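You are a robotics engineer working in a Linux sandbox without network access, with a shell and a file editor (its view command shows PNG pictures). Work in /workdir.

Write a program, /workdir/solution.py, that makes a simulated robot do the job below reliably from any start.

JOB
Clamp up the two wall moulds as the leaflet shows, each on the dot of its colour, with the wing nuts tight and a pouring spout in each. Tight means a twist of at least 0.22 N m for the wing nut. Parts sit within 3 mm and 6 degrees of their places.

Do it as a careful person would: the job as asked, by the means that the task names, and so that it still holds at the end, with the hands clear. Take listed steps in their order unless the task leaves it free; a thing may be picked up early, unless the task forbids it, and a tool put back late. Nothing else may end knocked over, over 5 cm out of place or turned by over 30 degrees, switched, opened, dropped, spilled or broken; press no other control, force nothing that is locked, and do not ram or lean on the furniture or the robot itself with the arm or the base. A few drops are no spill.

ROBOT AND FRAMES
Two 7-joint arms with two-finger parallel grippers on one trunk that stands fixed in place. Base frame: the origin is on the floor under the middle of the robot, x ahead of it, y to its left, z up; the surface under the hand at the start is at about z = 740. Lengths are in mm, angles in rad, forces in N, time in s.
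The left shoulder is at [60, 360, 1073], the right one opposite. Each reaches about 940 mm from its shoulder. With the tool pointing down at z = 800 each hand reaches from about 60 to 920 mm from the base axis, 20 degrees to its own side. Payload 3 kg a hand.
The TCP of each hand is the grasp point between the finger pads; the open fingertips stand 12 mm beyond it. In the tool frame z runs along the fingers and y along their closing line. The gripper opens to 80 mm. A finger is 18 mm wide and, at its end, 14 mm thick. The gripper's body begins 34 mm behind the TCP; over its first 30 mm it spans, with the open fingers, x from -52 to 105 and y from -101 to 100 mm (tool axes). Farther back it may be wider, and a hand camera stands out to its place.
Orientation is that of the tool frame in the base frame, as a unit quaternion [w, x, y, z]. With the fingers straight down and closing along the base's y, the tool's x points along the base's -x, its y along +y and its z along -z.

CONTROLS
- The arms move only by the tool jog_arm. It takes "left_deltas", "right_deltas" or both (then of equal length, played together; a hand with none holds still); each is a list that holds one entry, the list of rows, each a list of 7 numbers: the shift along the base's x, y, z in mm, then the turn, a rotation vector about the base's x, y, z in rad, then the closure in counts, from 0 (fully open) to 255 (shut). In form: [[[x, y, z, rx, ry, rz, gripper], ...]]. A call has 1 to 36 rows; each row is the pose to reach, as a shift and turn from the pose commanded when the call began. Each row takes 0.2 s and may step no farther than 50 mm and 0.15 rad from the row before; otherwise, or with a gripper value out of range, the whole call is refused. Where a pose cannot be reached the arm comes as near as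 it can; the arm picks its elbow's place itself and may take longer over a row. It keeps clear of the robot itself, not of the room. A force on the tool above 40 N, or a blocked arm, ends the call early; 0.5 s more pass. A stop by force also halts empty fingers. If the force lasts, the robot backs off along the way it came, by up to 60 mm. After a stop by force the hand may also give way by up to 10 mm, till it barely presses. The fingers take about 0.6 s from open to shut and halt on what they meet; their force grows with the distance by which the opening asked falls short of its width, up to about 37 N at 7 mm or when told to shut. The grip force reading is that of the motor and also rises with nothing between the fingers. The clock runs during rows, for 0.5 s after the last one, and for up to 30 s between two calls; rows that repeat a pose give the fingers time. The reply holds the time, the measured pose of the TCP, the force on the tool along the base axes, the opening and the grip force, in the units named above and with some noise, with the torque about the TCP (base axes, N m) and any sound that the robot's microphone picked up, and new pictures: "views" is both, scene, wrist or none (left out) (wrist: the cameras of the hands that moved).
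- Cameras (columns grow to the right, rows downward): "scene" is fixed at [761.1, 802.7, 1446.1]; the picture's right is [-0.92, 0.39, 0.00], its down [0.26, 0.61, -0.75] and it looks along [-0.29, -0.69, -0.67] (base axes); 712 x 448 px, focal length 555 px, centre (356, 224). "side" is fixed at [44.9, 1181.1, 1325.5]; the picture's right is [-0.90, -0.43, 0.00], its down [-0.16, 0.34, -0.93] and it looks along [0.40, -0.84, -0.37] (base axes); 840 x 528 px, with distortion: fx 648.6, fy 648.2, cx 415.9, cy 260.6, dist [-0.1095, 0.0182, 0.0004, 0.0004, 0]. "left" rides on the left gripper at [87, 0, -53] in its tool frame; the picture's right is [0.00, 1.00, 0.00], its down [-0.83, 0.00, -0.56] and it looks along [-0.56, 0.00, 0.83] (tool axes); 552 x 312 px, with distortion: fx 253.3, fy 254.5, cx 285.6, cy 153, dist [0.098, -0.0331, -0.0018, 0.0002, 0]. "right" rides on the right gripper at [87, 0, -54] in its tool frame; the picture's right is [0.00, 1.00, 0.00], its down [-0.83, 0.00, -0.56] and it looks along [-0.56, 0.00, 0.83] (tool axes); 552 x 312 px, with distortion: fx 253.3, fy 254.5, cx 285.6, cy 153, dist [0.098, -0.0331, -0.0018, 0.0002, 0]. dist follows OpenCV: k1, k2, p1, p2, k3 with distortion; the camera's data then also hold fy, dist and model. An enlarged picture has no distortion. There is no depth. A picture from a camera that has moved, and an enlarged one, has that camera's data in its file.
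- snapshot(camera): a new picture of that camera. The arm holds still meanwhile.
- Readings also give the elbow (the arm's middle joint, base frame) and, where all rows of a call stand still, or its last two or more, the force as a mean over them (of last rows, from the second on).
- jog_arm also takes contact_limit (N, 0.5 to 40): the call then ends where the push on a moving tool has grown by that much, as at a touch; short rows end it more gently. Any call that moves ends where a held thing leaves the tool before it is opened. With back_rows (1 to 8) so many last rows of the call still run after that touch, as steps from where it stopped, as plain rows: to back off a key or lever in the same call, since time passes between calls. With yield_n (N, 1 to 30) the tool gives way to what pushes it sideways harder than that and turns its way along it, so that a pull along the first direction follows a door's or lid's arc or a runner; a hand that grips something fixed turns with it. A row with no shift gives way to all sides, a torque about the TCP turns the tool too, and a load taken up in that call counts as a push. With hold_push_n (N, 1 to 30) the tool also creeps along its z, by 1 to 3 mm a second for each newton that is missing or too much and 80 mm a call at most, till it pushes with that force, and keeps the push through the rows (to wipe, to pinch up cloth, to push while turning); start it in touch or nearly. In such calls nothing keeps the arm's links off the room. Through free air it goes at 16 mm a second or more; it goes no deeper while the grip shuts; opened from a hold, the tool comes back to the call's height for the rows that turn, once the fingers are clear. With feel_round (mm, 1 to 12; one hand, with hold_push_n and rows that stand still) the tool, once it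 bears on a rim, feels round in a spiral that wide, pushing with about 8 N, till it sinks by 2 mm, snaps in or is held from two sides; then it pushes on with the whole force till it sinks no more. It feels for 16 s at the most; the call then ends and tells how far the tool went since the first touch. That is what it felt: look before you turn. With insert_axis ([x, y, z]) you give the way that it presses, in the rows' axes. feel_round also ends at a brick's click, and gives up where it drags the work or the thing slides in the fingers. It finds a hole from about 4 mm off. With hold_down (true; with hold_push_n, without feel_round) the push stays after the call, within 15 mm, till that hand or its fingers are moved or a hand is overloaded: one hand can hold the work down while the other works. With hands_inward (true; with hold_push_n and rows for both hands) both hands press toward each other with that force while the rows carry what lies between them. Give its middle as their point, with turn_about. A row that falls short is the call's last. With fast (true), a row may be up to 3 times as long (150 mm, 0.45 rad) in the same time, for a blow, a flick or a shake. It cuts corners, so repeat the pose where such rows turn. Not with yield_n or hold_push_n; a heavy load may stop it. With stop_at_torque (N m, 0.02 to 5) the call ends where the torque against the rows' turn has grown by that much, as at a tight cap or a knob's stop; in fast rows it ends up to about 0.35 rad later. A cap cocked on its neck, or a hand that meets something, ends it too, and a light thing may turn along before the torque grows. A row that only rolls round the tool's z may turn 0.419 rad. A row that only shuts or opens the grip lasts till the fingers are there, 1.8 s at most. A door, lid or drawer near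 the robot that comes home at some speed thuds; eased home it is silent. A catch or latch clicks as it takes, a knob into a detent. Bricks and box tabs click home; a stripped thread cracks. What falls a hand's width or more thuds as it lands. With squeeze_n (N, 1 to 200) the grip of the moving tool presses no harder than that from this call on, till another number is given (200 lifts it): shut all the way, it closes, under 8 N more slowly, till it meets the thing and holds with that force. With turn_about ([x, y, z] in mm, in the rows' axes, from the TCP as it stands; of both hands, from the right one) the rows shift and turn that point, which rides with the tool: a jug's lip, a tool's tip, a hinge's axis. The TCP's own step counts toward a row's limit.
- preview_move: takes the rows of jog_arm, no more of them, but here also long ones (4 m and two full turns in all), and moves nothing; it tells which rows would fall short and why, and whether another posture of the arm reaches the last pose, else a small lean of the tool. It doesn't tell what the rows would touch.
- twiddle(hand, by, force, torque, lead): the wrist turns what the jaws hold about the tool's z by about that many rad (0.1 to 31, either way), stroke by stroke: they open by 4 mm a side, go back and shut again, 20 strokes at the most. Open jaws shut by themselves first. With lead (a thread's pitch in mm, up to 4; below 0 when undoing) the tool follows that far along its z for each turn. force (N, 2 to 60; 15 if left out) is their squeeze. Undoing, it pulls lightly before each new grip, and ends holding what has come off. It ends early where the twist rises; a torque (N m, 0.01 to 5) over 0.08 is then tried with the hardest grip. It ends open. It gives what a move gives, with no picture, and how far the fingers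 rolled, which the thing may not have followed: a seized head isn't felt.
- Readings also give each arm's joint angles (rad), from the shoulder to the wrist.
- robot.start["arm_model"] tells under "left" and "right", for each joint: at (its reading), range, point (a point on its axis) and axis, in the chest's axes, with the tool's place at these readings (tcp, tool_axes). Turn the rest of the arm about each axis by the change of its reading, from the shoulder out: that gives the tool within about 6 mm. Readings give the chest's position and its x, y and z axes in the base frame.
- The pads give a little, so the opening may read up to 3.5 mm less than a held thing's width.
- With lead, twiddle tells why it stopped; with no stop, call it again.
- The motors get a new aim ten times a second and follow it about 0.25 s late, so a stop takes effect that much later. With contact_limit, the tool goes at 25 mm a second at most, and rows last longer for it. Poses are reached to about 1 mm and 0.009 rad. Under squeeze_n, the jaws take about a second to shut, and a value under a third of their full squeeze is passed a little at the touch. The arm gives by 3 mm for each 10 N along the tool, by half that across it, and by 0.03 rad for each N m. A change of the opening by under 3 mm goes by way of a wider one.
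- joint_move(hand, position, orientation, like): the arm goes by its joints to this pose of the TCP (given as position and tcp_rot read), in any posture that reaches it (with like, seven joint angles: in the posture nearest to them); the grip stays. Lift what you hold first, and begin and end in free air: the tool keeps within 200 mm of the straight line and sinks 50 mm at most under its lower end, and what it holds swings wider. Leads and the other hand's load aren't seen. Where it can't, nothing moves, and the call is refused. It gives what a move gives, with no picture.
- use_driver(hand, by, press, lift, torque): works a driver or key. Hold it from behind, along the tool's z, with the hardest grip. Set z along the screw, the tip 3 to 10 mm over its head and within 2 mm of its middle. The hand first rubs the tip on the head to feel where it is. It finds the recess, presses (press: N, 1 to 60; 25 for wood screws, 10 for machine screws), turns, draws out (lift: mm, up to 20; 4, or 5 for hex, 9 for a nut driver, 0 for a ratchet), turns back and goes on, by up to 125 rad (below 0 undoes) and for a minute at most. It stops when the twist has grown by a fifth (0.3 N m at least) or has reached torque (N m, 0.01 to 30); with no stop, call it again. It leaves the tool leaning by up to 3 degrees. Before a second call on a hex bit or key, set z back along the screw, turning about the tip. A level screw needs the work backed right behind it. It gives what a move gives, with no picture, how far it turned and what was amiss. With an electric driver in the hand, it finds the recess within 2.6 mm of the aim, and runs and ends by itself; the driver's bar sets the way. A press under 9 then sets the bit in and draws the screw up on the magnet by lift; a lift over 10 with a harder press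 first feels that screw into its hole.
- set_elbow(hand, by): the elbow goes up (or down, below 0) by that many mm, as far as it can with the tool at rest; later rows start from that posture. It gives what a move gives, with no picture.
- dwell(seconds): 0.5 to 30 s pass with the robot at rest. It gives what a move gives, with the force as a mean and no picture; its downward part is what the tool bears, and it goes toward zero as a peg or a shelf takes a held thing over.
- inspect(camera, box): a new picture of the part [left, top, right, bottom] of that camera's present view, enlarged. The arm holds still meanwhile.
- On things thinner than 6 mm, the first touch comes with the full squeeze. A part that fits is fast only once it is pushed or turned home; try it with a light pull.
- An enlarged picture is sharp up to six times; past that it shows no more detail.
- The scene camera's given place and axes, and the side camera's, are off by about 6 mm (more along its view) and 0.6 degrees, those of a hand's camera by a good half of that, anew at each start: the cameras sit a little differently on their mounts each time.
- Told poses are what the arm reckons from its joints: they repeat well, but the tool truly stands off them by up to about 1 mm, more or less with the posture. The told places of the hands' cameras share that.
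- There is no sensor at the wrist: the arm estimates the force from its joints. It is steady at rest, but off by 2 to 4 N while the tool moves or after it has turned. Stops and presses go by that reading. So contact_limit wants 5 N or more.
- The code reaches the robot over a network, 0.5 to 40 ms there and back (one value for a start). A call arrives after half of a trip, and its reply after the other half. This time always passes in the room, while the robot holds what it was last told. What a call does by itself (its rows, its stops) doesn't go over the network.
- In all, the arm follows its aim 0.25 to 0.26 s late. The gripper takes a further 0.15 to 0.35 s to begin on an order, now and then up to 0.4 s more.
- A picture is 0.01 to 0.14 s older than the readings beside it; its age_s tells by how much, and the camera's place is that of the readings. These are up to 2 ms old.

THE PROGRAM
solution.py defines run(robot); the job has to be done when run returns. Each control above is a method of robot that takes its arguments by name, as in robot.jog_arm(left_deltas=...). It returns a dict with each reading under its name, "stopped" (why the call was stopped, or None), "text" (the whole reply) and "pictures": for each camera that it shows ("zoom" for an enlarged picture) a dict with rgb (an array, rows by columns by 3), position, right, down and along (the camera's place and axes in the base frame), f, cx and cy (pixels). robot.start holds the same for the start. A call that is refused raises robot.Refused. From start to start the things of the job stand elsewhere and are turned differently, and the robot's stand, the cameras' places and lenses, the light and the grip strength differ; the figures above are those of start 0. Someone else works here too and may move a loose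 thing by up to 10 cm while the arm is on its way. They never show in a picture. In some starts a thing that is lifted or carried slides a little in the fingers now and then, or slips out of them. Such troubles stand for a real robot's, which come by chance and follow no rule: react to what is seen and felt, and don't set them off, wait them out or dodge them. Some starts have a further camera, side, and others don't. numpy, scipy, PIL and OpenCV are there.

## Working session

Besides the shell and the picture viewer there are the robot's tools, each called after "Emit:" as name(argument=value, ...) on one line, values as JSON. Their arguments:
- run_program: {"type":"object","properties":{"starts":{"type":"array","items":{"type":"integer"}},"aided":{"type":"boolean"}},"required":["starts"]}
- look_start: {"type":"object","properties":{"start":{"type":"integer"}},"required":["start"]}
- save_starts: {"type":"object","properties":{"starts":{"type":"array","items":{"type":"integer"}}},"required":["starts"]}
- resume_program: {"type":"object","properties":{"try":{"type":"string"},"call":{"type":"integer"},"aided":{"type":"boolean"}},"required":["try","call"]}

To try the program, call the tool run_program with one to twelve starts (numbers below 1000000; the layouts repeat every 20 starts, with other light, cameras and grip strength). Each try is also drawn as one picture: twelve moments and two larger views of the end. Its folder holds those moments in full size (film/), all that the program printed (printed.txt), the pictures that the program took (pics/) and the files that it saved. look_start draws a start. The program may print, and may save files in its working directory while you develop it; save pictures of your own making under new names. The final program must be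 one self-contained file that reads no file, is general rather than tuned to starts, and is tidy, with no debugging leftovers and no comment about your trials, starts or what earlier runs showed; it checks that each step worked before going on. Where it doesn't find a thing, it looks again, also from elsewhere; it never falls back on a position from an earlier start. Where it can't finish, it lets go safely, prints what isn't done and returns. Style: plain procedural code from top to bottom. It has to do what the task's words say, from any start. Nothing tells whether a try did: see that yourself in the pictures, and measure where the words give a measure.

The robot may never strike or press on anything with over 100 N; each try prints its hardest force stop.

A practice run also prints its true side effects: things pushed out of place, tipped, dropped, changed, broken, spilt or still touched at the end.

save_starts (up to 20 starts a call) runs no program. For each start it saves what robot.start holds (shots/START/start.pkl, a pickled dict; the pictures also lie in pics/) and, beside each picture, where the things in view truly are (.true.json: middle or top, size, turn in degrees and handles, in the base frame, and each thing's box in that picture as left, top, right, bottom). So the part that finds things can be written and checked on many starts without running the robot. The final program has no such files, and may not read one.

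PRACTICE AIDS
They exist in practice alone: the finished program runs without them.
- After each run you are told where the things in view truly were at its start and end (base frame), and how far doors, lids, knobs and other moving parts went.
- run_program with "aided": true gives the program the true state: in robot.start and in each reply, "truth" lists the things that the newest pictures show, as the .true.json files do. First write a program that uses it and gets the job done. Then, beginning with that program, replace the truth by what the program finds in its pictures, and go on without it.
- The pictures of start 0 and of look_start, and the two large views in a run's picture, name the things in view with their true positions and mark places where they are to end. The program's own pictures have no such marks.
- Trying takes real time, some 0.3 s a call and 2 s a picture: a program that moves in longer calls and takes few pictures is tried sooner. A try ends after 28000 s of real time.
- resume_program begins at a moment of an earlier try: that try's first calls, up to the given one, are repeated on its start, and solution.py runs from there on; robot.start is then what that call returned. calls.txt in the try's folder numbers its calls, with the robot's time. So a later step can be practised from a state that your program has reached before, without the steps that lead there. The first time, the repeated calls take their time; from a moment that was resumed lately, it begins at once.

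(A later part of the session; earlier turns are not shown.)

```bash
cd /workdir; cat src/a_head.py src/d_parts.py src/i_plan.py
```

```text
"""Clamp up two wall moulds: keyed halves, holed halves, bar, wing nuts, pouring spouts.

Lengths are in mm and angles in rad. A pose is a 4 x 4 matrix in the base frame.
"""
import itertools

import cv2
import numpy as np
from scipy.spatial import ConvexHull
from scipy.spatial.transform import Rotation

HANDS = ("left", "right")
SIDE = {"left": 1, "right": -1}
UP = np.array([0.0, 0.0, 1.0])
TABLE = 740.0
AREA_LOW, AREA_HIGH = np.array([200, -640]), np.array([1160, 720])

state = {}


class Trouble(Exception):
    """A step did not work; it may be tried again."""


def attempt(step, *arguments):
    """Does a step, and tells whether it worked. A refused call or a search that comes up empty is a setback too."""
    try:
        step(*arguments)
    except (Trouble, state["robot"].Refused, LookupError, ValueError) as trouble:
        print(f"Setback: {trouble}")
        return False
    return True


# ---------------------------------------------------------------- poses

def shift(x=0.0, y=0.0, z=0.0):
    pose = np.eye(4)
    pose[:3, 3] = x, y, z
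    return pose


def turn(x=0.0, y=0.0, z=0.0):
    pose = np.eye(4)
    pose[:3, :3] = Rotation.from_rotvec([x, y, z]).as_matrix()
    return pose


def inv(pose):
    return np.linalg.inv(pose)


def apply(pose, points):
    return np.asarray(points, float) @ pose[:3, :3].T + pose[:3, 3]


def apply_all(poses, points):
    return points @ poses[:, :3, :3].transpose(0, 2, 1) + poses[:, None, :3, 3]


def rotvec(pose):
    return Rotation.from_matrix(pose[:3, :3]).as_rotvec()


def norm(vectors):
    return np.sqrt(np.einsum("...i,...i", vectors, vectors))


def unit(vectors):
    return vectors / np.maximum(norm(vectors), 1e-9)[..., None]


def yaw_of(pose):
    return np.arctan2(pose[1, 0], pose[0, 0])


def wrap(angle, period=2 * np.pi):
    return (angle + period / 2) % period - period / 2


def nudge(pose, step):
    """The pose after a small shift and turn in its own axes."""
    return pose @ shift(*step[:3]) @ turn(*step[3:])


def grid(xs, ys, zs):
    return np.stack(np.meshgrid(xs, ys, zs, indexing="ij"), -1).astype(float)


def circle(count, whole=2 * np.pi):
    return np.arange(count) * whole / count


DOWN = turn(y=np.pi)
MOUNT = shift(86.6, 0, -53.3) @ turn(y=-0.597) @ turn(z=np.pi / 2)



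# ---------------------------------------------------------------- the things of the job

STUDS = (-116.0, 0.0, 116.0)
DOTS = {"pink": -58.0, "blue": 58.0}
KEYS = ((33.2, -18.15), (-33.2, 18.15))
PLATE_TOP, STUD_TOP, HALF_HEIGHT, BAR_HEIGHT, BOARD_HEIGHT = 14.0, 72.0, 18.0, 12.0, 11.0
BAR_TOP = PLATE_TOP + 2 * HALF_HEIGHT + BAR_HEIGHT


def plate_shape():
    bodies = [np.vstack([box(-145, 145, -45, 45, 0, 13), box(-144, 144, -44, 44, 1, PLATE_TOP)])]
    bodies += [turned([(2.95, PLATE_TOP), (2.95, 71), (2, STUD_TOP)], x, 0, 16) for x in STUDS]
    for dot, (x, y), a, b in itertools.product(DOTS.values(), ((30, 31), (46, 16)), (-1, 1), (-1, 1)):
        bodies.append(turned([(2.9, PLATE_TOP), (2.9, 18.7), (1.57, 21)], dot + a * x, b * y, 14))
    return make_shape(bodies, [(ring(12.95, PLATE_TOP, x), UP) for x in DOTS.values()], 3.0)


def keyed_shape(mirror):
    keys = [turned([(4.05, HALF_HEIGHT), (2.85, 23)], mirror * x, y) for x, y in KEYS]
    cavity = [(-25.2, -17.1), (25.2, -17.1), (25.2, 17.1), (20.5, 17.1), (-17, -7.2), (-25.2, -7.2)]
    outline = np.array([[mirror * x, y, HALF_HEIGHT] for x, y in cavity])
    return make_shape([box(-42.5, 42.5, -27.5, 27.5, 0, HALF_HEIGHT), *keys], [(outline, UP)])


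def bore(radius, height, x=0.0):
    return [(ring(radius, height, x), UP), (ring(radius, 0, x), -UP)]


def holed_shape(mirror):
    sockets = [(ring(4.6, 0, mirror * x, y), -UP) for x, y in KEYS]
    return make_shape([box(-42.5, 42.5, -27.5, 27.5, 0, HALF_HEIGHT)], bore(5.23, HALF_HEIGHT) + sockets)


def nut_shape():
    wing = [(5.5, 3.2), (10.85, 3.2), (17.95, 12.9), (16.7, 20), (11, 20), (5.5, 10.3)]
    wings = [np.array([[a * x, y, z] for x, z in wing for y in (-1.7, 1.7)]) for a in (-1, 1)]
    return make_shape([turned([(8, 0), (8, 11)]), *wings], bore(3.27, 11), 1.0)


def leaflet_shape():
    section = [(0, 0), (0, 3), (139.5, 265), (143, 263), (4, 0)]
    sheet = np.array([[x, y, z] for y, z in section for x in (-210, 210)], float)
    return make_shape([sheet, box(-210, 210, 4, 193, 0, 2)], spacing=5.0)


SHAPES = {
    "plate": plate_shape(),
    "pink keyed half": keyed_shape(1),
    "blue keyed half": keyed_shape(-1),
    "pink holed half": holed_shape(1),
    "blue holed half": holed_shape(-1),
    "bar": make_shape([box(-135, 135, -25, 25, 0, BAR_HEIGHT)],
                      [mark for x in STUDS for mark in bore(3.6, BAR_HEIGHT, x)]
                      + [mark for x in DOTS.values() for mark in bore(5.6, BAR_HEIGHT, x)], 3.0),
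    "nut": nut_shape(),
    "spout": make_shape([turned([(3.75, 0), (4.4, 1.3), (4.4, 20)]), turned([(9, 20), (15, 32), (15, 46)])],
                        [(ring(13.66, 46), UP)], 1.5, spin=1e-3),
    "board": make_shape([box(-330, 330, -150, 150, 0, BOARD_HEIGHT), box(-310, -180, -135, -85, BOARD_HEIGHT, 37),
                         box(-90, -80, -100, -30, BOARD_HEIGHT, 23), box(80, 90, -100, -30, BOARD_HEIGHT, 23)],
                        [(ring(5.5, 37, x, -110), UP) for x in (-280, -210)], 5.0),
    "leaflet": leaflet_shape(),
    "finger": make_shape([box(-9.7, 9.7, -0.5, 14.5, -7, 12.4),
                          np.vstack([box(-10, 10, 7, 16, -8, -6), box(-11, 11, 10, 27, -35, -26)])]),
}
HAND_BODIES = [np.vstack([box(-21, 21, -103, 103, -45, -32), box(-33, 33, -103, 103, -110, -80)]),
               box(-54, -25, -28, 28, -85, -42),
               np.array([[x, y, z] for x, z in ((98, -47), (112, -70), (86, -85), (70, -61)) for y in (-15, 15)], float),
               np.array([[x, y, z] for x, z in ((80, -66), (80, -80), (25, -88), (25, -100)) for y in (-6, 6)], float),
               turned([(47, -108), (92, -112), (92, -140), (60, -260)], sides=12)]

BODY_SKIN = np.vstack([skin(HAND_BODIES[:-1], 12), skin(HAND_BODIES[-1:], 30)])
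FINGER_SKIN = skin_of(SHAPES["finger"], 4)

# The steps of the leaflet: each part with its place on the plate. The middle nut holds the bar level for the others.
PLACES = {
    **{f"{colour} keyed half": shift(x, 0, PLATE_TOP) for colour, x in DOTS.items()},
    **{f"{colour} holed half": shift(x, 0, PLATE_TOP + HALF_HEIGHT) for colour, x in DOTS.items()},
    "bar": shift(z=BAR_TOP - BAR_HEIGHT),
    **{f"nut {k + 1}": shift(x, 0, STUD_TOP - 4) for k, x in enumerate(sorted(STUDS, key=abs))},
    **{f"spout {k + 1}": shift(x, 0, BAR_TOP - 20) for k, x in enumerate(DOTS.values())},
}
# The ways in which a part can lie on a level surface, the upright one first.
ATTITUDES = {
    "half": [turn(y=angle) for angle in (0, np.pi, np.pi / 2, -np.pi / 2)],
    "bar": [turn()],
    "plate": [turn()],
    "nut": [turn(x=angle) for angle in (0, np.pi / 2, 2.18, np.pi)] + [turn(x=1.6) @ turn(z=z) for z in (-0.36, 0.36)],
    "spout": [turn(x=angle) for angle in (0, 1.22, np.pi)],
}


def kind_of(name):
    return next(kind for kind in ("plate", "half", "bar", "nut", "spout", "board", "leaflet") if kind in name)


def is_small(name):
    return kind_of(name) in ("nut", "spout")


def named(word):
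    return [name for name in PLACES if word in name]


def shape_of(name):
    return next(shape for kind, shape in SHAPES.items() if kind in name)


def resting(name, attitude, place):
    """The pose of a part that lies in this attitude with its middle over a place of a level surface."""
    corners = apply(attitude, shape_of(name)["corners"])
    low, high = corners.min(0), corners.max(0)
    return shift(*place) @ shift(*-(low + high)[:2] / 2, -low[2]) @ attitude


def middle_of(name, pose):
    corners = shape_of(name)["corners"]
    return apply(pose, (corners.min(0) + corners.max(0)) / 2)


# ---------------------------------------------------------------- choosing grasps

def pinches(name, width, points, yaws, pads):
    """Grasps that pinch a part at one of its points with one spot (x, z) of the pads, from any pitch that is possible.

    Points and spots come with a cost."""
    hand, part = make_shape(HAND_BODIES, spacing=50), skin_of(shape_of(name), 1.2 if width < 40 else 4)
    grasps = []
    for (*point, one), yaw, pitch, (x, z, two) in itertools.product(points, yaws, circle(24), pads):
        tool = shift(*point) @ turn(z=yaw) @ turn(y=pitch) @ DOWN @ shift(-x, 0, -z)
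        own = apply(inv(tool), part)
        gripped = np.r_[0, own[(np.abs(own[:, 0]) < 8.8) & (np.abs(own[:, 2] - 2.3) < 9.3), 1]]
        rooms = ((own[::9] @ solid["planes"][:, :3].T + solid["planes"][:, 3]).max(1).min() for solid in hand["solids"])
        if max(abs(gripped.max() - width / 2), abs(gripped.min() + width / 2)) < 0.8 and min(rooms) > 6:
            grasps.append((tool, width, one + two))
    return grasps


HUB_GRASP, SWEEP, NUT_GAP = 15.0, 1.9, 48.0
ACROSS = circle(2) + np.pi / 2
TIP_PADS = [(0, 4.4, 0), (0, 7, 0.4), (-4, 6.4, 0.2), (4, 6.4, 0.2), (-6, 8.5, 0.8), (6, 8.5, 0.8)]
# For each kind of part: the tool's poses in the part's axes, the widths between the pads and the costs.
GRASPS = {kind: tuple(map(np.array, zip(*grasps))) for kind, grasps in {
    "half": pinches("pink keyed half", 55.0, [(x, 0, 9, abs(x) / 30) for x in (0, -12, 12, -28, 28)], circle(2),
                    [(0, 5, 0), (0, 10, 0.5), (0, 13, 1.5), (0, 15.5, 3)]),
    "bar": pinches("bar", 50.0, [(x, 0, 6, abs(x) / 20) for x in (0, -20, 20, -40, 40, -90, 90)], circle(2),
                   [(0, 7.5, 0), (0, 11, 1.5)]),
    "nut": pinches("nut", 16.0, [(0, 0, 6, 0)], circle(2), [(0, HUB_GRASP - 6, 0)])
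    + pinches("nut", 3.4, [(x, 0, 16, 0.5) for x in (-14, 14)], circle(2), [(0, 9, 0), (0, 10.5, 1)])
    + pinches("nut", 36.0, [(0, 0, 13, 0)], ACROSS, TIP_PADS)
    + pinches("nut", 35.0, [(0, 0, 13, 1)], [*ACROSS - 0.36, *ACROSS + 0.36], TIP_PADS),
    "spout": pinches("spout", 30.0, [(0, 0, 39, 0)], circle(12), [(0, 2, 0), (0, 7, 0.5)]),
}.items()}


def stud_tool(hand, plate, name, angle, height=BAR_TOP):
    """The tool round a nut at this height on its stud, turned by an angle from the middle of the wrist's range."""
    yaw = angle - SIDE[hand] * np.pi / 2 - yaw_of(plate)
    return plate @ shift(PLACES[name][0, 3], 0, height + HUB_GRASP) @ turn(z=yaw) @ DOWN


def sweep_costs(plates, name, maps):
    """What it costs each hand to turn a nut, for each pose of the plate."""
    costs, angles = [], np.linspace(-SWEEP, SWEEP, 9)
    for k, hand in enumerate(HANDS):
        tools = np.array([stud_tool(hand, plate, name, angle) for plate in plates for angle in angles])
        costs.append(rate(tools, np.full(len(tools), NUT_GAP), maps)[0][k].reshape(len(plates), -1).max(1))
    return np.array(costs)


def goals(name):
    """The poses on the plate that are as good as the part's place. A nut is set on so that half a turn can follow."""
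    if "nut" in name:
        yaws = circle(2) - yaw_of(state["poses"]["plate"])
    else:
        yaws = circle(1 if "keyed" in name else 12 if "spout" in name else 2)
    return np.array([PLACES[name] @ turn(z=yaw) for yaw in yaws])


def grasp_costs(poses, grasps, maps):
    """Costs (by hand, pose and grasp) and openings (by pose and grasp) for a part at each of the poses."""
    tools, widths, extra = grasps
    rated = [rate((some[:, None] @ tools).reshape(-1, 4, 4), np.tile(widths, len(some)), maps)
             for some in np.array_split(poses, len(poses) // 6 + 1)]
    costs, gaps = (np.hstack(parts) for parts in zip(*rated))
    return costs.reshape(2, -1, len(tools)) + extra, gaps.reshape(-1, len(tools))


def goal_costs(name, grasps, maps, drop=0.0):
    """The same for a part at its goals. A nut has to be held by its hub, from above, with room to turn it."""
    plate = state["poses"]["plate"]
    costs, gaps = grasp_costs(shift(z=drop) @ plate @ goals(name), grasps, maps)
    if "nut" in name:
        for cost, hand, sweep in zip(costs, HANDS, sweep_costs([plate], name, maps)):
            ideal = stud_tool(hand, plate, name, np.pi / 2, PLACES[name][2, 3])
            off = inv(ideal) @ plate @ goals(name)[:, None] @ grasps[0]
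            square = (off[..., 0, 0] > 0.8) & (off[..., 2, 2] > 0.975) & (norm(off[..., :2, 3]) < 7)
            cost += np.where(square, sweep, np.inf)
    return costs, gaps


def rests(name, maps, every):
    """Pairs of poses on free, level ground near the robot: where the part can be let go, and how it then lies."""
    attitudes, points = ATTITUDES[kind_of(name)], skin_of(shape_of(name), 8)
    pairs = [(attitude, attitude) for attitude in attitudes]
    if "spout" in name:  # it lies more safely than it stands on its stem
        pairs.append(pairs.pop(0))
    if kind_of(name) in ("nut", "half"):
        pairs += [(turn(*unit(rotvec(attitudes[2])) * tilt), turn()) for tilt in (-0.52, -0.26, 0.26, 0.52)]
    spots = grid(np.arange(400, 800, 20), np.arange(-440, 441, 20), 0).reshape(-1, 3)
    spots = spots[on_table(spots, 90)]
    spots[:, 2] = height_at(maps[0], spots)
    crowd = height_at(cv2.blur(maps[BODY_MARGIN], (120, 120)), spots) - spots[:, 2]
    spots = spots[np.argsort(norm(spots[:, :2] - [560, 0]) + 25 * np.abs(crowd))]
    spots, lowest, result = spots[spots[:, 2] < TABLE + BOARD_HEIGHT + 2], cv2.erode(maps[0], np.ones((21, 21))), []
    for (put, rest), yaw in itertools.product(pairs if every else pairs[:1], circle(8)):
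        under = apply(resting(name, turn(z=yaw) @ put, np.zeros(3)), points) + spots[:, None]
        free = spots[height_at(maps[BODY_MARGIN], under).max(1) < height_at(lowest, under).min(1) + 1]
        for spot in [*free[:1], *free[norm(free - free[:1]) > 150][:1]]:
            result.append([resting(name, turn(z=yaw) @ attitude, spot) for attitude in (put, rest)])
    if not result:
        raise Trouble(f"there is no room to put the {name} down")
    return np.array(result)


def plan(name, direct=True):
    """Hand, grasp and stops for a part, or None if it cannot be gripped.

    Stops are the poses, with their onward costs, at which it may be put down if it cannot go to its place at once."""
    maps, grasps = obstacles(name), GRASPS[kind_of(name)]
    here = grasp_costs(state["poses"][name][None], grasps, maps)[0][:, 0] + state["misgivings"][name]
    onward = goal_costs(name, grasps, obstacles(*loose()))[0].min(1)
    total, stops = here + onward + (0 if direct else np.inf), None
    for every in (False, True):
        if np.isfinite(here.min() + onward.min()) and total.min() > here.min() + (30 if every else 7):
            pairs = rests(name, maps, every)
            put, take = (grasp_costs(pairs[:, k], grasps, maps)[0] for k in (0, 1))
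            for _ in range(4):
                rest = (take + onward[:, None]).min((0, 2)) + 4 + 4 * norm((pairs[:, 0] - pairs[:, 1])[:, :3, 2])
                by_stop = (put + rest[:, None]).min(1)
                onward = np.minimum(onward, by_stop)
            if (here + by_stop).min() < total.min():
                total, stops = here + by_stop, (pairs[:, 0], rest)
    hand, grasp = np.unravel_index(np.minimum(total, here + 1000).argmin(), total.shape)
    return (HANDS[hand], grasp, stops) if np.isfinite(here).any() else None


def graspable(name, maps):
    return np.isfinite(grasp_costs(state["poses"][name][None], GRASPS[kind_of(name)], maps)[0]).any()


def slides(name, maps, borne, spare):
    """Poses to which a thing can be slid in a straight line: along an edge, or till this share of it is on level ground.

    They stay so many steps of 5 mm short of what blocks the way."""
    pose, own = state["poses"][name], skin_of(shape_of(name), 5)
    level, lowest = levelled(name, pose), cv2.erode(maps[0], np.ones((3, 3)))
    points, poses = apply(level, own), []
    for angle in (*yaw_of(state["poses"]["board"]) + circle(24), *yaw_of(pose) + circle(4)):
        offsets = np.outer(np.arange(0, 380, 5), turn(z=angle)[:3, 0])
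        ground = height_at(lowest, points + offsets[:, None])
        room = headroom(lowest, apply(pose, own) + offsets[:, None])
        blocked = np.cumsum((np.diff(ground.max(1)) > 2) | (np.diff(room) < -3))
        for k in (k for k in (3, 4, 5, 6, 8, 10, 13, 18, 24, 32, 42, 54, 70) if not blocked[k + spare]):
            if (ground[k] > ground[k].max() - 2).mean() >= borne:
                poses.append(shift(*offsets[k]) @ shift(z=ground[k].max() - points[:, 2].min()) @ level)
            elif borne < 1 and (np.abs(ground[k] - ground[0]) < 2).mean() > 0.9:
                poses.append(shift(*offsets[k]) @ pose)
    return np.reshape(poses, (-1, 4, 4))


def ways_to(name, ends):
    """The level ways from where a thing lies to each of the poses."""
    return np.reshape([middle_of(name, end) - middle_of(name, state["poses"][name]) for end in ends], (-1, 3)) * (1 - UP)
```

```bash
cd /workdir; cat src/j_hands.py src/z_run.py
```

```text
# ---------------------------------------------------------------- picking up and putting down

# How far each kind of part goes down from where it first meets its pins, keys, studs or hole.
ENTRIES = {"keyed": 7.0, "holed": 5.0, "bar": 22.0, "nut": 4.0, "spout": 20.0}
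# How far a part may sink when it is let go because the fingertips have touched down first.
DROP = 2.5


def corners_of(name, pose):
    return apply(pose, shape_of(name)["corners"])


def above(hand, tool):
    return shift(z=max(55, -cruise_room(hand, [tool])[0])) @ tool


def drawn_back(tool):
    return shift(*25 * way_out(tool)) @ tool


def rise(hand):
    back = drawn_back(state["aim"][hand])
    return move(hand, back, above(hand, back), stride=14, free=False)


def feel(hand, target, limit=8.0, pace=1.0):
    """Goes toward the target in short rows till something is touched, and tells whether it was."""
    start = state["aim"][hand]
    count = int(min(norm((target - start)[:3, 3]) / pace + 1, 36))
    poses = between(hand, start, target, np.arange(1, count + 1) / count)
    return bool(send(hand, poses, contact_limit=limit)["stopped"])


def arrive(hand, tool):
    """Feels the way to a tool pose, and tells whether the hand got there."""
    return any(not feel(hand, tool, 9, 2.5) or norm((tool_pose(hand) - tool)[:3, 3]) < 3 for _ in range(2))


def last_look(hand, name):
    """Makes sure that a thing under the hand still lies where it did, if enough of it shows from there."""
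    pose = state["poses"][name]
    shape, others = (assembly(), all_but(name, *state["placed"])) if name == "plate" else (shape_of(name), all_but(name))
    view = picture(hand, corners_of(name, pose), 20)
    if len(seen_edges(view, shape, pose, others)) > 60 and not accept(
            name, [best_fit(shape, [[pose]], [view], others, spread=3, leeway=(3, 3, 3, 0.1, 0.1, 0.1))], 0.42):
        raise Trouble(f"the {name} is no longer where it was")


def reach_for(hand, name, grasp, gap):
    """Brings the fingers to just above their place on a thing, and gives that place."""
    state["handled"] = name
    travel(hand, above(hand, drawn_back(state["poses"][name] @ grasp)))
    grip(hand, gap)
    last_look(hand, name)
    move(hand, drawn_back(state["poses"][name] @ grasp), stride=14)
    last_look(hand, name)
    move(hand, drawn_back(state["poses"][name] @ grasp))
    return state["poses"][name] @ grasp


def take_hold(hand, tool, width, squeeze=200):
    """Feels the way to the tool pose and shuts the fingers there. Tells whether they hold a thing so wide."""
    gap = state["gap"][hand]
    if not arrive(hand, tool):
        return False
    grip(hand, 0, squeeze_n=squeeze)
    held = fills(hand, width)
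    if not held:
        grip(hand, gap)
    return held


def fills(hand, width):
    return max(width - 4.5, 0.8) < reading(hand, "opening") < width + 2.5


def measure_seat(hand):
    """Sees how the part sits in the fingers now. Where too little of it shows, it is taken to sit as before."""
    name, seat, width = state["held"][hand]
    if not fills(hand, width):
        raise Trouble(f"the {name} has slipped from the fingers")
    views = [picture(hand, corners_of(name, tool_pose(hand) @ seat), 25)]
    shape, tool = shape_of(name), views[0]["tool"]
    if not is_small(name):  # the flat pads keep flat sides from rolling
        shape = {**shape, "freedom": np.array([1, 1, 1, 1e-3, 1, 1])}
        seat = seat @ turn(x=np.arctan(seat[1, 2] / seat[1, 1]))
    slid = [[tool @ turn(y=pitch) @ shift(x, 0, z) @ seat for x in (-7, 0, 7) for z in (-3, 0, 3, 6)]
            for pitch in np.linspace(-0.5, 0.5, 11)]
    if "nut" in name:
        slid += [[tool @ shift(z=z) @ seat @ turn(z=yaw) for z in (0, 3)] for yaw in np.linspace(-0.5, 0.5, 9)]
    same, other = (best_fit(shape, groups, views, spread=4.5, grain=0.6 if "nut" in name else 1)
                   for groups in ([[tool @ seat]], slid))
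    pose, hits = other if merit(other) > merit(same) and other[1].mean() > same[1].mean() + 0.05 else same
    if hits.mean() > (0.55 if is_small(name) else 0.42) and hits.sum() > 45:
        state["held"][hand] = name, inv(tool) @ pose, width


def held_grasp(hand):
    _, seat, width = state["held"][hand]
    return inv(seat)[None], np.array([width]), 0


def pick(hand, name, number):
    grasp, width, _ = (values[number] for values in GRASPS[kind_of(name)])
    gap = rate((state["poses"][name] @ grasp)[None], width[None], obstacles(name))[1][0]
    tool = reach_for(hand, name, grasp, gap)
    if not take_hold(hand, tool, width, 25 if "spout" in name else 200):
        state["misgivings"][name] += 3 * (norm((GRASPS[kind_of(name)][0] - grasp)[:, :3, 3]) < 5)
        raise Trouble(f"the fingers did not get hold of the {name}")
    seat = inv(tool_pose(hand)) @ state["poses"].pop(name)
    state["held"][hand], state["tries"] = (name, seat, width), 0
    rise(hand)
    measure_seat(hand)


def hover(hand, pose, lift):
    """Brings the held part to a pose, lifted by a vector, and gives the opening with which to let go there."""
    maps = obstacles()
    for stage in ("above", "near", "there"):
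        costs, gaps = grasp_costs(shift(z=DROP) @ pose[None], held_grasp(hand), maps)
        if np.isinf(costs[HANDS.index(hand)]).all():
            raise Trouble(f"the {state['held'][hand][0]} sits badly in the fingers")
        tool = shift(*lift) @ pose @ inv(state["held"][hand][1])
        if stage == "above":
            travel(hand, above(hand, shift(z=-25) @ tool))
        elif move(hand, tool, stride=12)["stopped"]:
            raise Trouble(f"the {hand} hand was stopped ({state['reading']['stopped']})")
        if stage != "there":
            measure_seat(hand)
    return gaps[0, 0]


def let_go(hand, gap):
    name, seat, _ = state["held"].pop(hand)
    state["poses"][name] = tool_pose(hand) @ seat
    grip(hand, gap)
    rise(hand)


def set_down(hand, poses, onward):
    """Puts the held part down at the cheapest of the poses, and sees how it lies."""
    name = state["held"][hand][0]
    costs = grasp_costs(shift(z=DROP) @ poses, held_grasp(hand), obstacles())[0][HANDS.index(hand), :, 0] + onward
    if np.isinf(costs).all():
        raise Trouble(f"the {name} cannot be put down as it sits in the fingers")
    pose = poses[costs.argmin()]
    gap = hover(hand, pose, 10 * UP)
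    feel(hand, shift(z=-4) @ pose @ inv(state["held"][hand][1]), 6)
    let_go(hand, gap)
    look_again(name)


def put_away(hand):
    """Lowers what the hand holds onto free ground by touch alone, and lets go."""
    name, seat, _ = state["held"][hand]
    tools = np.array([shift(*middle_of(name, pose)[:2], CRUISE) @ turn(z=yaw_of(pose @ inv(seat) @ DOWN)) @ DOWN
                      for pose in rests(name, obstacles(), every=False)[:, 0]])
    costs = rate(shift(z=-65) @ tools, np.full(len(tools), 68), obstacles())[0][HANDS.index(hand)]
    travel(hand, above(hand, tools[costs.argmin()]))
    for _ in range(3):
        if feel(hand, shift(z=-90) @ state["aim"][hand], 8, 2.5):
            break
    let_go(hand, min(reading(hand, "opening") + 24, 80))


def sink(hand, home, axis):
    """Lowers the held part along an axis, feeling round for the way where it catches. Tells whether it gets home."""
    def short():
        return (tool_pose(hand) - home)[:3, 3] @ axis

    progress = np.inf
    for _ in range(7):
        if progress < 1:
            send(hand, [state["aim"][hand]] * 3, hold_push_n=8, feel_round=3.5, insert_axis=(-axis).tolist())
        before = short()
        touched = feel(hand, shift(*-(before + 6) * axis) @ state["aim"][hand])
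        if short() < 1.5 or not fills(hand, state["held"][hand][2]):
            return touched and short() > -4.5 and fills(hand, state["held"][hand][2])
        progress = before - short()
    return False


def put_in(hand, goal):
    """Puts the held part into its place on the plate, and gives the opening to let go with."""
    name = state["held"][hand][0]
    for yaw in (0, 0.007, -0.007):
        tool = state["poses"]["plate"] @ goal @ inv(state["held"][hand][1])
        sight_plate(hand, tool, goal, 150 if name == "bar" else 70)
        place = state["poses"]["plate"] @ goal @ turn(z=yaw)
        gap = hover(hand, place, next(depth + 5 for word, depth in ENTRIES.items() if word in name) * place[:3, 2])
        start = state["aim"][hand]
        if sink(hand, place @ inv(state["held"][hand][1]), place[:3, 2]):
            return gap
        move(hand, shift(z=(start - state["aim"][hand])[2, 3]) @ state["aim"][hand], stride=6)
    raise Trouble(f"the {name} does not go into its place")


def nearest_goal(name):
    """The goal that is nearest to where a part lies, and how far its corners are from it."""
    own, corners = inv(state["poses"]["plate"]) @ state["poses"][name], shape_of(name)["corners"]
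    if is_small(name):
        goal = PLACES[name] @ turn(z=yaw_of(own))
        goal[2, 3] = np.clip(own[2, 3], BAR_TOP, STUD_TOP - 2) if "nut" in name else goal[2, 3]
    else:
        goal = max(goals(name), key=lambda goal: goal[:3, 0] @ own[:3, 0])
    return goal, norm(apply(own, corners) - apply(goal, corners)).max()


def check_placed(name):
    """Counts the part as placed if it is seen in its place, and tells whether it is."""
    views, plate = look_again(name), state["poses"]["plate"]
    dragged = shift(*(state["poses"][name] - plate @ nearest_goal(name)[0])[:2, 3]) @ plate
    refit_plate(views, things([name]), [dragged])
    goal, miss = nearest_goal(name)
    if miss < 3.5:
        state["placed"][name] = goal
    return miss < 3.5


# ---------------------------------------------------------------- sliding what cannot be lifted

RUN_UP = 8.0
NO_GRASP = 40.0  # the least cost of a slide after which a part still cannot be gripped
LEANS = np.array([turn(z=yaw) @ turn(y=pitch) @ DOWN for yaw in circle(24) for pitch in np.linspace(-0.9, 0.9, 13)])


def handles():
    """Tool poses and widths for a hold on the plate's middle stud, or on the nut that is on it."""
    if "nut 1" in state["placed"]:
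        tools, widths, extra = GRASPS["nut"]
        return state["poses"]["nut 1"] @ tools[extra < 0.5], widths[extra < 0.5]
    point = apply(state["poses"]["plate"], [0, 0, STUD_TOP + 5 if "bar" in state["placed"] else 62])
    return shift(*point) @ LEANS, np.full(len(LEANS), 6.0)


def behind(name, ahead):
    """Tool poses and widths for shut fingertips just behind a part's middle: low down, or high up to tip it over."""
    pose, axes = state["poses"][name], turn(z=np.arctan2(ahead[1], ahead[0]))
    frame = shift(*middle_of(name, pose)[:2]) @ axes
    part = apply(inv(frame) @ pose, skin_of(shape_of(name), 3))
    rear = part[(np.abs(part[:, 1]) < 15) & (part[:, 0] < 0)]
    tools, steep = [], not is_small(name) and abs(pose[2, 2]) < 0.7
    tips = [rear[:, 2].max() - 8] if steep else [part[:, 2].min() + 5, max(part[:, 2].min() + 14, rear[:, 2].min() + 5)]
    for lean, tip in itertools.product(LEANS, tips):
        fingers = apply(lean, finger_skins(0)[0])
        lift = tip - fingers[:, 2].min()
        fingers = fingers[fingers[:, 2] + lift < rear[:, 2].max()]
        if tip < rear[:, 2].max() - 5:
            x, y, _ = fingers[fingers[:, 0] > fingers[:, 0].max() - 1.5].mean(0)
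            tools.append(frame @ shift(rear[:, 0].min() - RUN_UP - x, -y, lift) @ lean)
    return np.reshape(tools, (-1, 4, 4)), np.zeros(len(tools))


def choose_slide(name, ends, costs):
    """Cost, hand, grasp, width and way of the best slide toward one of the poses, by 90 mm at most.

    A slide that repeats or undoes an earlier one costs more."""
    pose, pushed, best = state["poses"][name], name != "plate", (np.inf,)
    ways = ways_to(name, ends)
    tried = sum(unit(ways) @ unit(way) > 0.95 for start, way in state["slides"] if norm((start - pose)[:3, 3]) < 12)
    costs = costs + norm(ways) / 30 + 8 * tried
    later = obstacles(name) if pushed else obstacles(name, *state["placed"])
    first = obstacles() if pushed else obstacles(name, "nut 1")
    for k in np.argsort(costs):
        if best[0] <= costs[k] + 1.5:
            break
        tools, widths = behind(name, ways[k]) if pushed else handles()
        start = costs[k] + rate(tools, widths, first)[0]
        for length in set(np.minimum(norm(ways[k]), [35, 90])) if np.isfinite(start).any() else ():
            way = (length + pushed * RUN_UP) * unit(ways[k])
            total = start + sum(rate(shift(*way * part) @ tools, widths, later)[0] for part in (0.33, 0.67, 1)) / 3
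            total += 3 * (length < min(norm(ways[k]), 90))
            hand, number = np.unravel_index(total.argmin(), total.shape)
            if total.min() < best[0]:
                best = total.min(), HANDS[hand], inv(pose) @ tools[number], widths[number], way
    return best


def slide(name, cost, *choice):
    """Slides a thing as chosen: the plate by its middle stud, a part by a push from the side."""
    if np.isinf(cost):
        raise Trouble(f"the {name} cannot be got at")
    (hand, grasp, width, way), pushed = choice, name != "plate"
    state["slides"].append((state["poses"][name], way))
    tool = reach_for(hand, name, grasp, 0 if pushed else width + 14)
    if not (arrive(hand, tool) if pushed else take_hold(hand, tool, width)):
        raise Trouble(f"the fingers did not get at the {name}")
    feel(hand, shift(*way) @ state["aim"][hand], 18 if pushed else 25, 3)
    moved = (tool_pose(hand) - tool)[:3, 3] - pushed * RUN_UP * unit(way)
    state["poses"][name] = shift(*moved[:2]) @ state["poses"][name]
    state["slides"].append((state["poses"][name], -way))
    if pushed:
        move(hand, shift(*-4 * unit(way)) @ state["aim"][hand], free=False)
    else:
        grip(hand, width + 14)
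    rise(hand)


# ---------------------------------------------------------------- the job

MOST_STEPS = 40  # for any one part, setbacks included


def begin(robot):
    state.update(robot=robot, reading=robot.start, poses={}, placed={}, held={}, handled=None, tries=0)
    state.update(calibrated=False, down=set(), tight=set(), slides=[])
    state["misgivings"] = {name: np.zeros(len(GRASPS[kind_of(name)][0])) for name in PLACES}
    state["arms"] = {hand: arm_model(robot.start, hand) for hand in HANDS}
    state["lens"] = {hand: robot.start["pictures"][hand] for hand in HANDS}
    state["aim"] = {hand: tool_pose(hand) for hand in HANDS}
    state["mount"], state["gap"], state["landings"] = (dict.fromkeys(HANDS, value) for value in (MOUNT, 80.0, 1))


def to_do():
    """The parts that still need work, in order. Nuts that were eased are tightened again before the spouts go in."""
    names = [name for name in PLACES if name not in (state["tight"] if "nut" in name else state["placed"])]
    return sorted(names, key=lambda name: ("spout" in name, name in state["down"]))


def share_out():
    """Names like parts so that each goes to the place on its own side, or stays in the place where it is."""
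    def cost(poses):
        places = [state["poses"]["plate"] @ PLACES[name] for name in names]
        ways = np.array([norm((place - pose)[:2, 3]) for place, pose in zip(places, poses)])
        return (ways ** 2 + 1e6 * (ways > 6)).sum()

    for kind in ("nut", "spout"):
        names = [name for name in loose() if kind in name]
        state["poses"].update(zip(names, min(itertools.permutations(pose for _, pose in things(names)), key=cost)))


def turning_costs(plates, spare):
    """What it costs to turn all nuts for each pose of the plate, with so much reach to spare."""
    maps = obstacles("plate", *PLACES)
    return np.max([sweep_costs(shift(spare) @ plates, name, maps).min(0) for name in named("nut")], 0)


def overlaps(name, plates, border):
    """For each pose of the plate, whether the part reaches into its outline, widened by the border."""
    points = apply_all(inv(plates) @ state["poses"][name], skin_of(shape_of(name), 5))
    return (np.abs(points[..., :2]) < SHAPES["plate"]["corners"][:, :2].max(0) + border).all(2).any(1)


def bring_plate_near():
    """Slides the plate to where all nuts can be turned, or clears away a part that stops it from going there."""
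    ends = slides("plate", obstacles("plate", *PLACES), 1, 0)
    costs = np.minimum(turning_costs(ends, 9), turning_costs(ends, 5) + 1)
    if np.isinf(costs).all():
        raise Trouble("the plate cannot be brought into reach")
    halfway = (ends + levelled("plate", state["poses"]["plate"])) / 2
    met = {name: overlaps(name, halfway, 1) | overlaps(name, ends, 1) for name in loose()}
    best = np.argmin(costs + norm(ways_to("plate", ends)) / 20 + 3 * sum(met.values()))
    for name in met:
        if met[name][best]:
            return fetch(name, direct=False)
    slide("plate", *choose_slide("plate", ends, np.where(sum(met.values()), np.inf, costs)))
    return survey()


def in_the_way(current):
    """A part that should be moved early: it lies on the plate, or the clamped moulds would shut it in."""
    plate = state["poses"]["plate"]
    for name in loose():
        before = [(shape_of(part), plate @ PLACES[part]) for part in itertools.takewhile(name.__ne__, PLACES)]
        over, near = overlaps(name, plate[None], -6), norm((state["poses"][name] - plate)[:3, 3]) < 280
        if name != current and (over.any() or near and not graspable(name, obstacles(*loose(), more=before))
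                                and graspable(name, obstacles(name))):
            return name
    return None


def get_at(name):
    """Pushes a part toward where it can be gripped, squarely if it can, or clears away another part that hinders it."""
    pose, maps = state["poses"][name], obstacles(name)
    movable = [other for other in loose() if other != name and graspable(other, obstacles(other))]
    for other in movable:
        if graspable(name, obstacles(name, other)):
            return fetch(other, direct=False)
    ends = slides(name, maps, 0.65, 1)
    there, farther = (grasp_costs(shift(x) @ ends, GRASPS[kind_of(name)], maps)[0].min((0, 2)) for x in (0, 10))
    costs = np.minimum(there + np.minimum(farther, 12), NO_GRASP + norm(ends[:, :2, 3] - [560, 0]) / 8)
    x, y, z = np.abs(unit(ways_to(name, ends)) @ pose[:3, :3]).T
    choice = choose_slide(name, ends, costs + 8 * (x * y - z))
    for other in movable:
        if choice[0] > NO_GRASP and norm(corners_of(name, pose) - state["poses"][other][:3, 3]).min() < 130:
            return fetch(other, direct=False)
    slide(name, *choice)
    return look_again(name)


def fetch(name, direct=True):
    """Does one move toward holding a part as its place needs: picks it up, puts it down anew, or gets at it."""
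    route = plan(name, direct)
    if not route:
        return get_at(name)
    hand, number, stops = route
    pick(hand, name, number)
    return stops and set_down(hand, *stops)


def set_aside(hand):
    pairs = rests(state["held"][hand][0], obstacles(), every=True)
    set_down(hand, pairs[:, 0], 8 * norm((pairs[:, 0] - np.eye(4))[:, :3, 2]))


def deliver(hand, name):
    """Puts the held part into its place, or down on the table if it cannot go there as it sits in the fingers."""
    held = state["held"][hand][0]
    costs = goal_costs(held, held_grasp(hand), obstacles(), DROP)[0][HANDS.index(hand), :, 0]
    if held != name or np.isinf(costs).all():
        return set_aside(hand)
    gap = put_in(hand, goals(name)[costs.argmin()])
    if "nut" in name:
        start_nut(hand)
        return screw(hand, name)
    let_go(hand, gap)
    if not check_placed(name):
        raise Trouble(f"the {name} does not sit in its place")


def advance(name):
    """Does the next thing that is needed to get the part into its place."""
    share_out()
    if state["held"]:
        deliver(next(iter(state["held"])), name)
    elif missing([name]):
        raise Trouble(f"the {name} has not been found")
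    elif "spout" not in name and np.isinf(turning_costs([state["poses"]["plate"]], 0 if state["placed"] else 4)):
        bring_plate_near()
    elif name in state["placed"]:
        screw(go_to_nut(name), name)
    elif nearest_goal(name)[1] > 6 or not check_placed(name):
        other = in_the_way(name)
        fetch(other or name, direct=other is None)


def free_hands(keep):
    """Opens fingers that are shut on a fixed thing and puts away what is held, unless it may be kept and sits well."""
    for hand in HANDS:
        opening = reading(hand, "opening")
        if opening < 0.8:
            state["held"].pop(hand, None)
        elif hand not in state["held"] and state["gap"][hand] == 0:
            grip(hand, min(opening + 12, 80))
        elif hand in state["held"] and not (keep and fills(hand, state["held"][hand][2])):
            put_away(hand)


def recover(setbacks):
    """After a setback, a part that is still held gets two more tries; otherwise the table is looked over anew."""
    call("dwell", seconds=1)
    state["tries"] += 1
    free_hands(keep=state["tries"] < 3)
    if not state["held"]:
        survey((0, 0, -60, 50, -30, 25)[setbacks % 6])


def run(robot):
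    begin(robot)
    steps, setbacks, sure = dict.fromkeys(PLACES, 0), dict.fromkeys(PLACES, 0), False
    while to_do() and max(steps.values()) < MOST_STEPS:
        name = to_do()[0]
        sure = attempt(advance, name) if sure else attempt(recover, setbacks[name])
        steps[name] += 1
        setbacks[name] += not sure
    attempt(free_hands, False)
    for hand in sorted(HANDS, key=parked):
        attempt(travel, hand, PARK[hand])
    print(f"Not done: {', '.join(to_do())}" if to_do() else "Both moulds are clamped up.")
```

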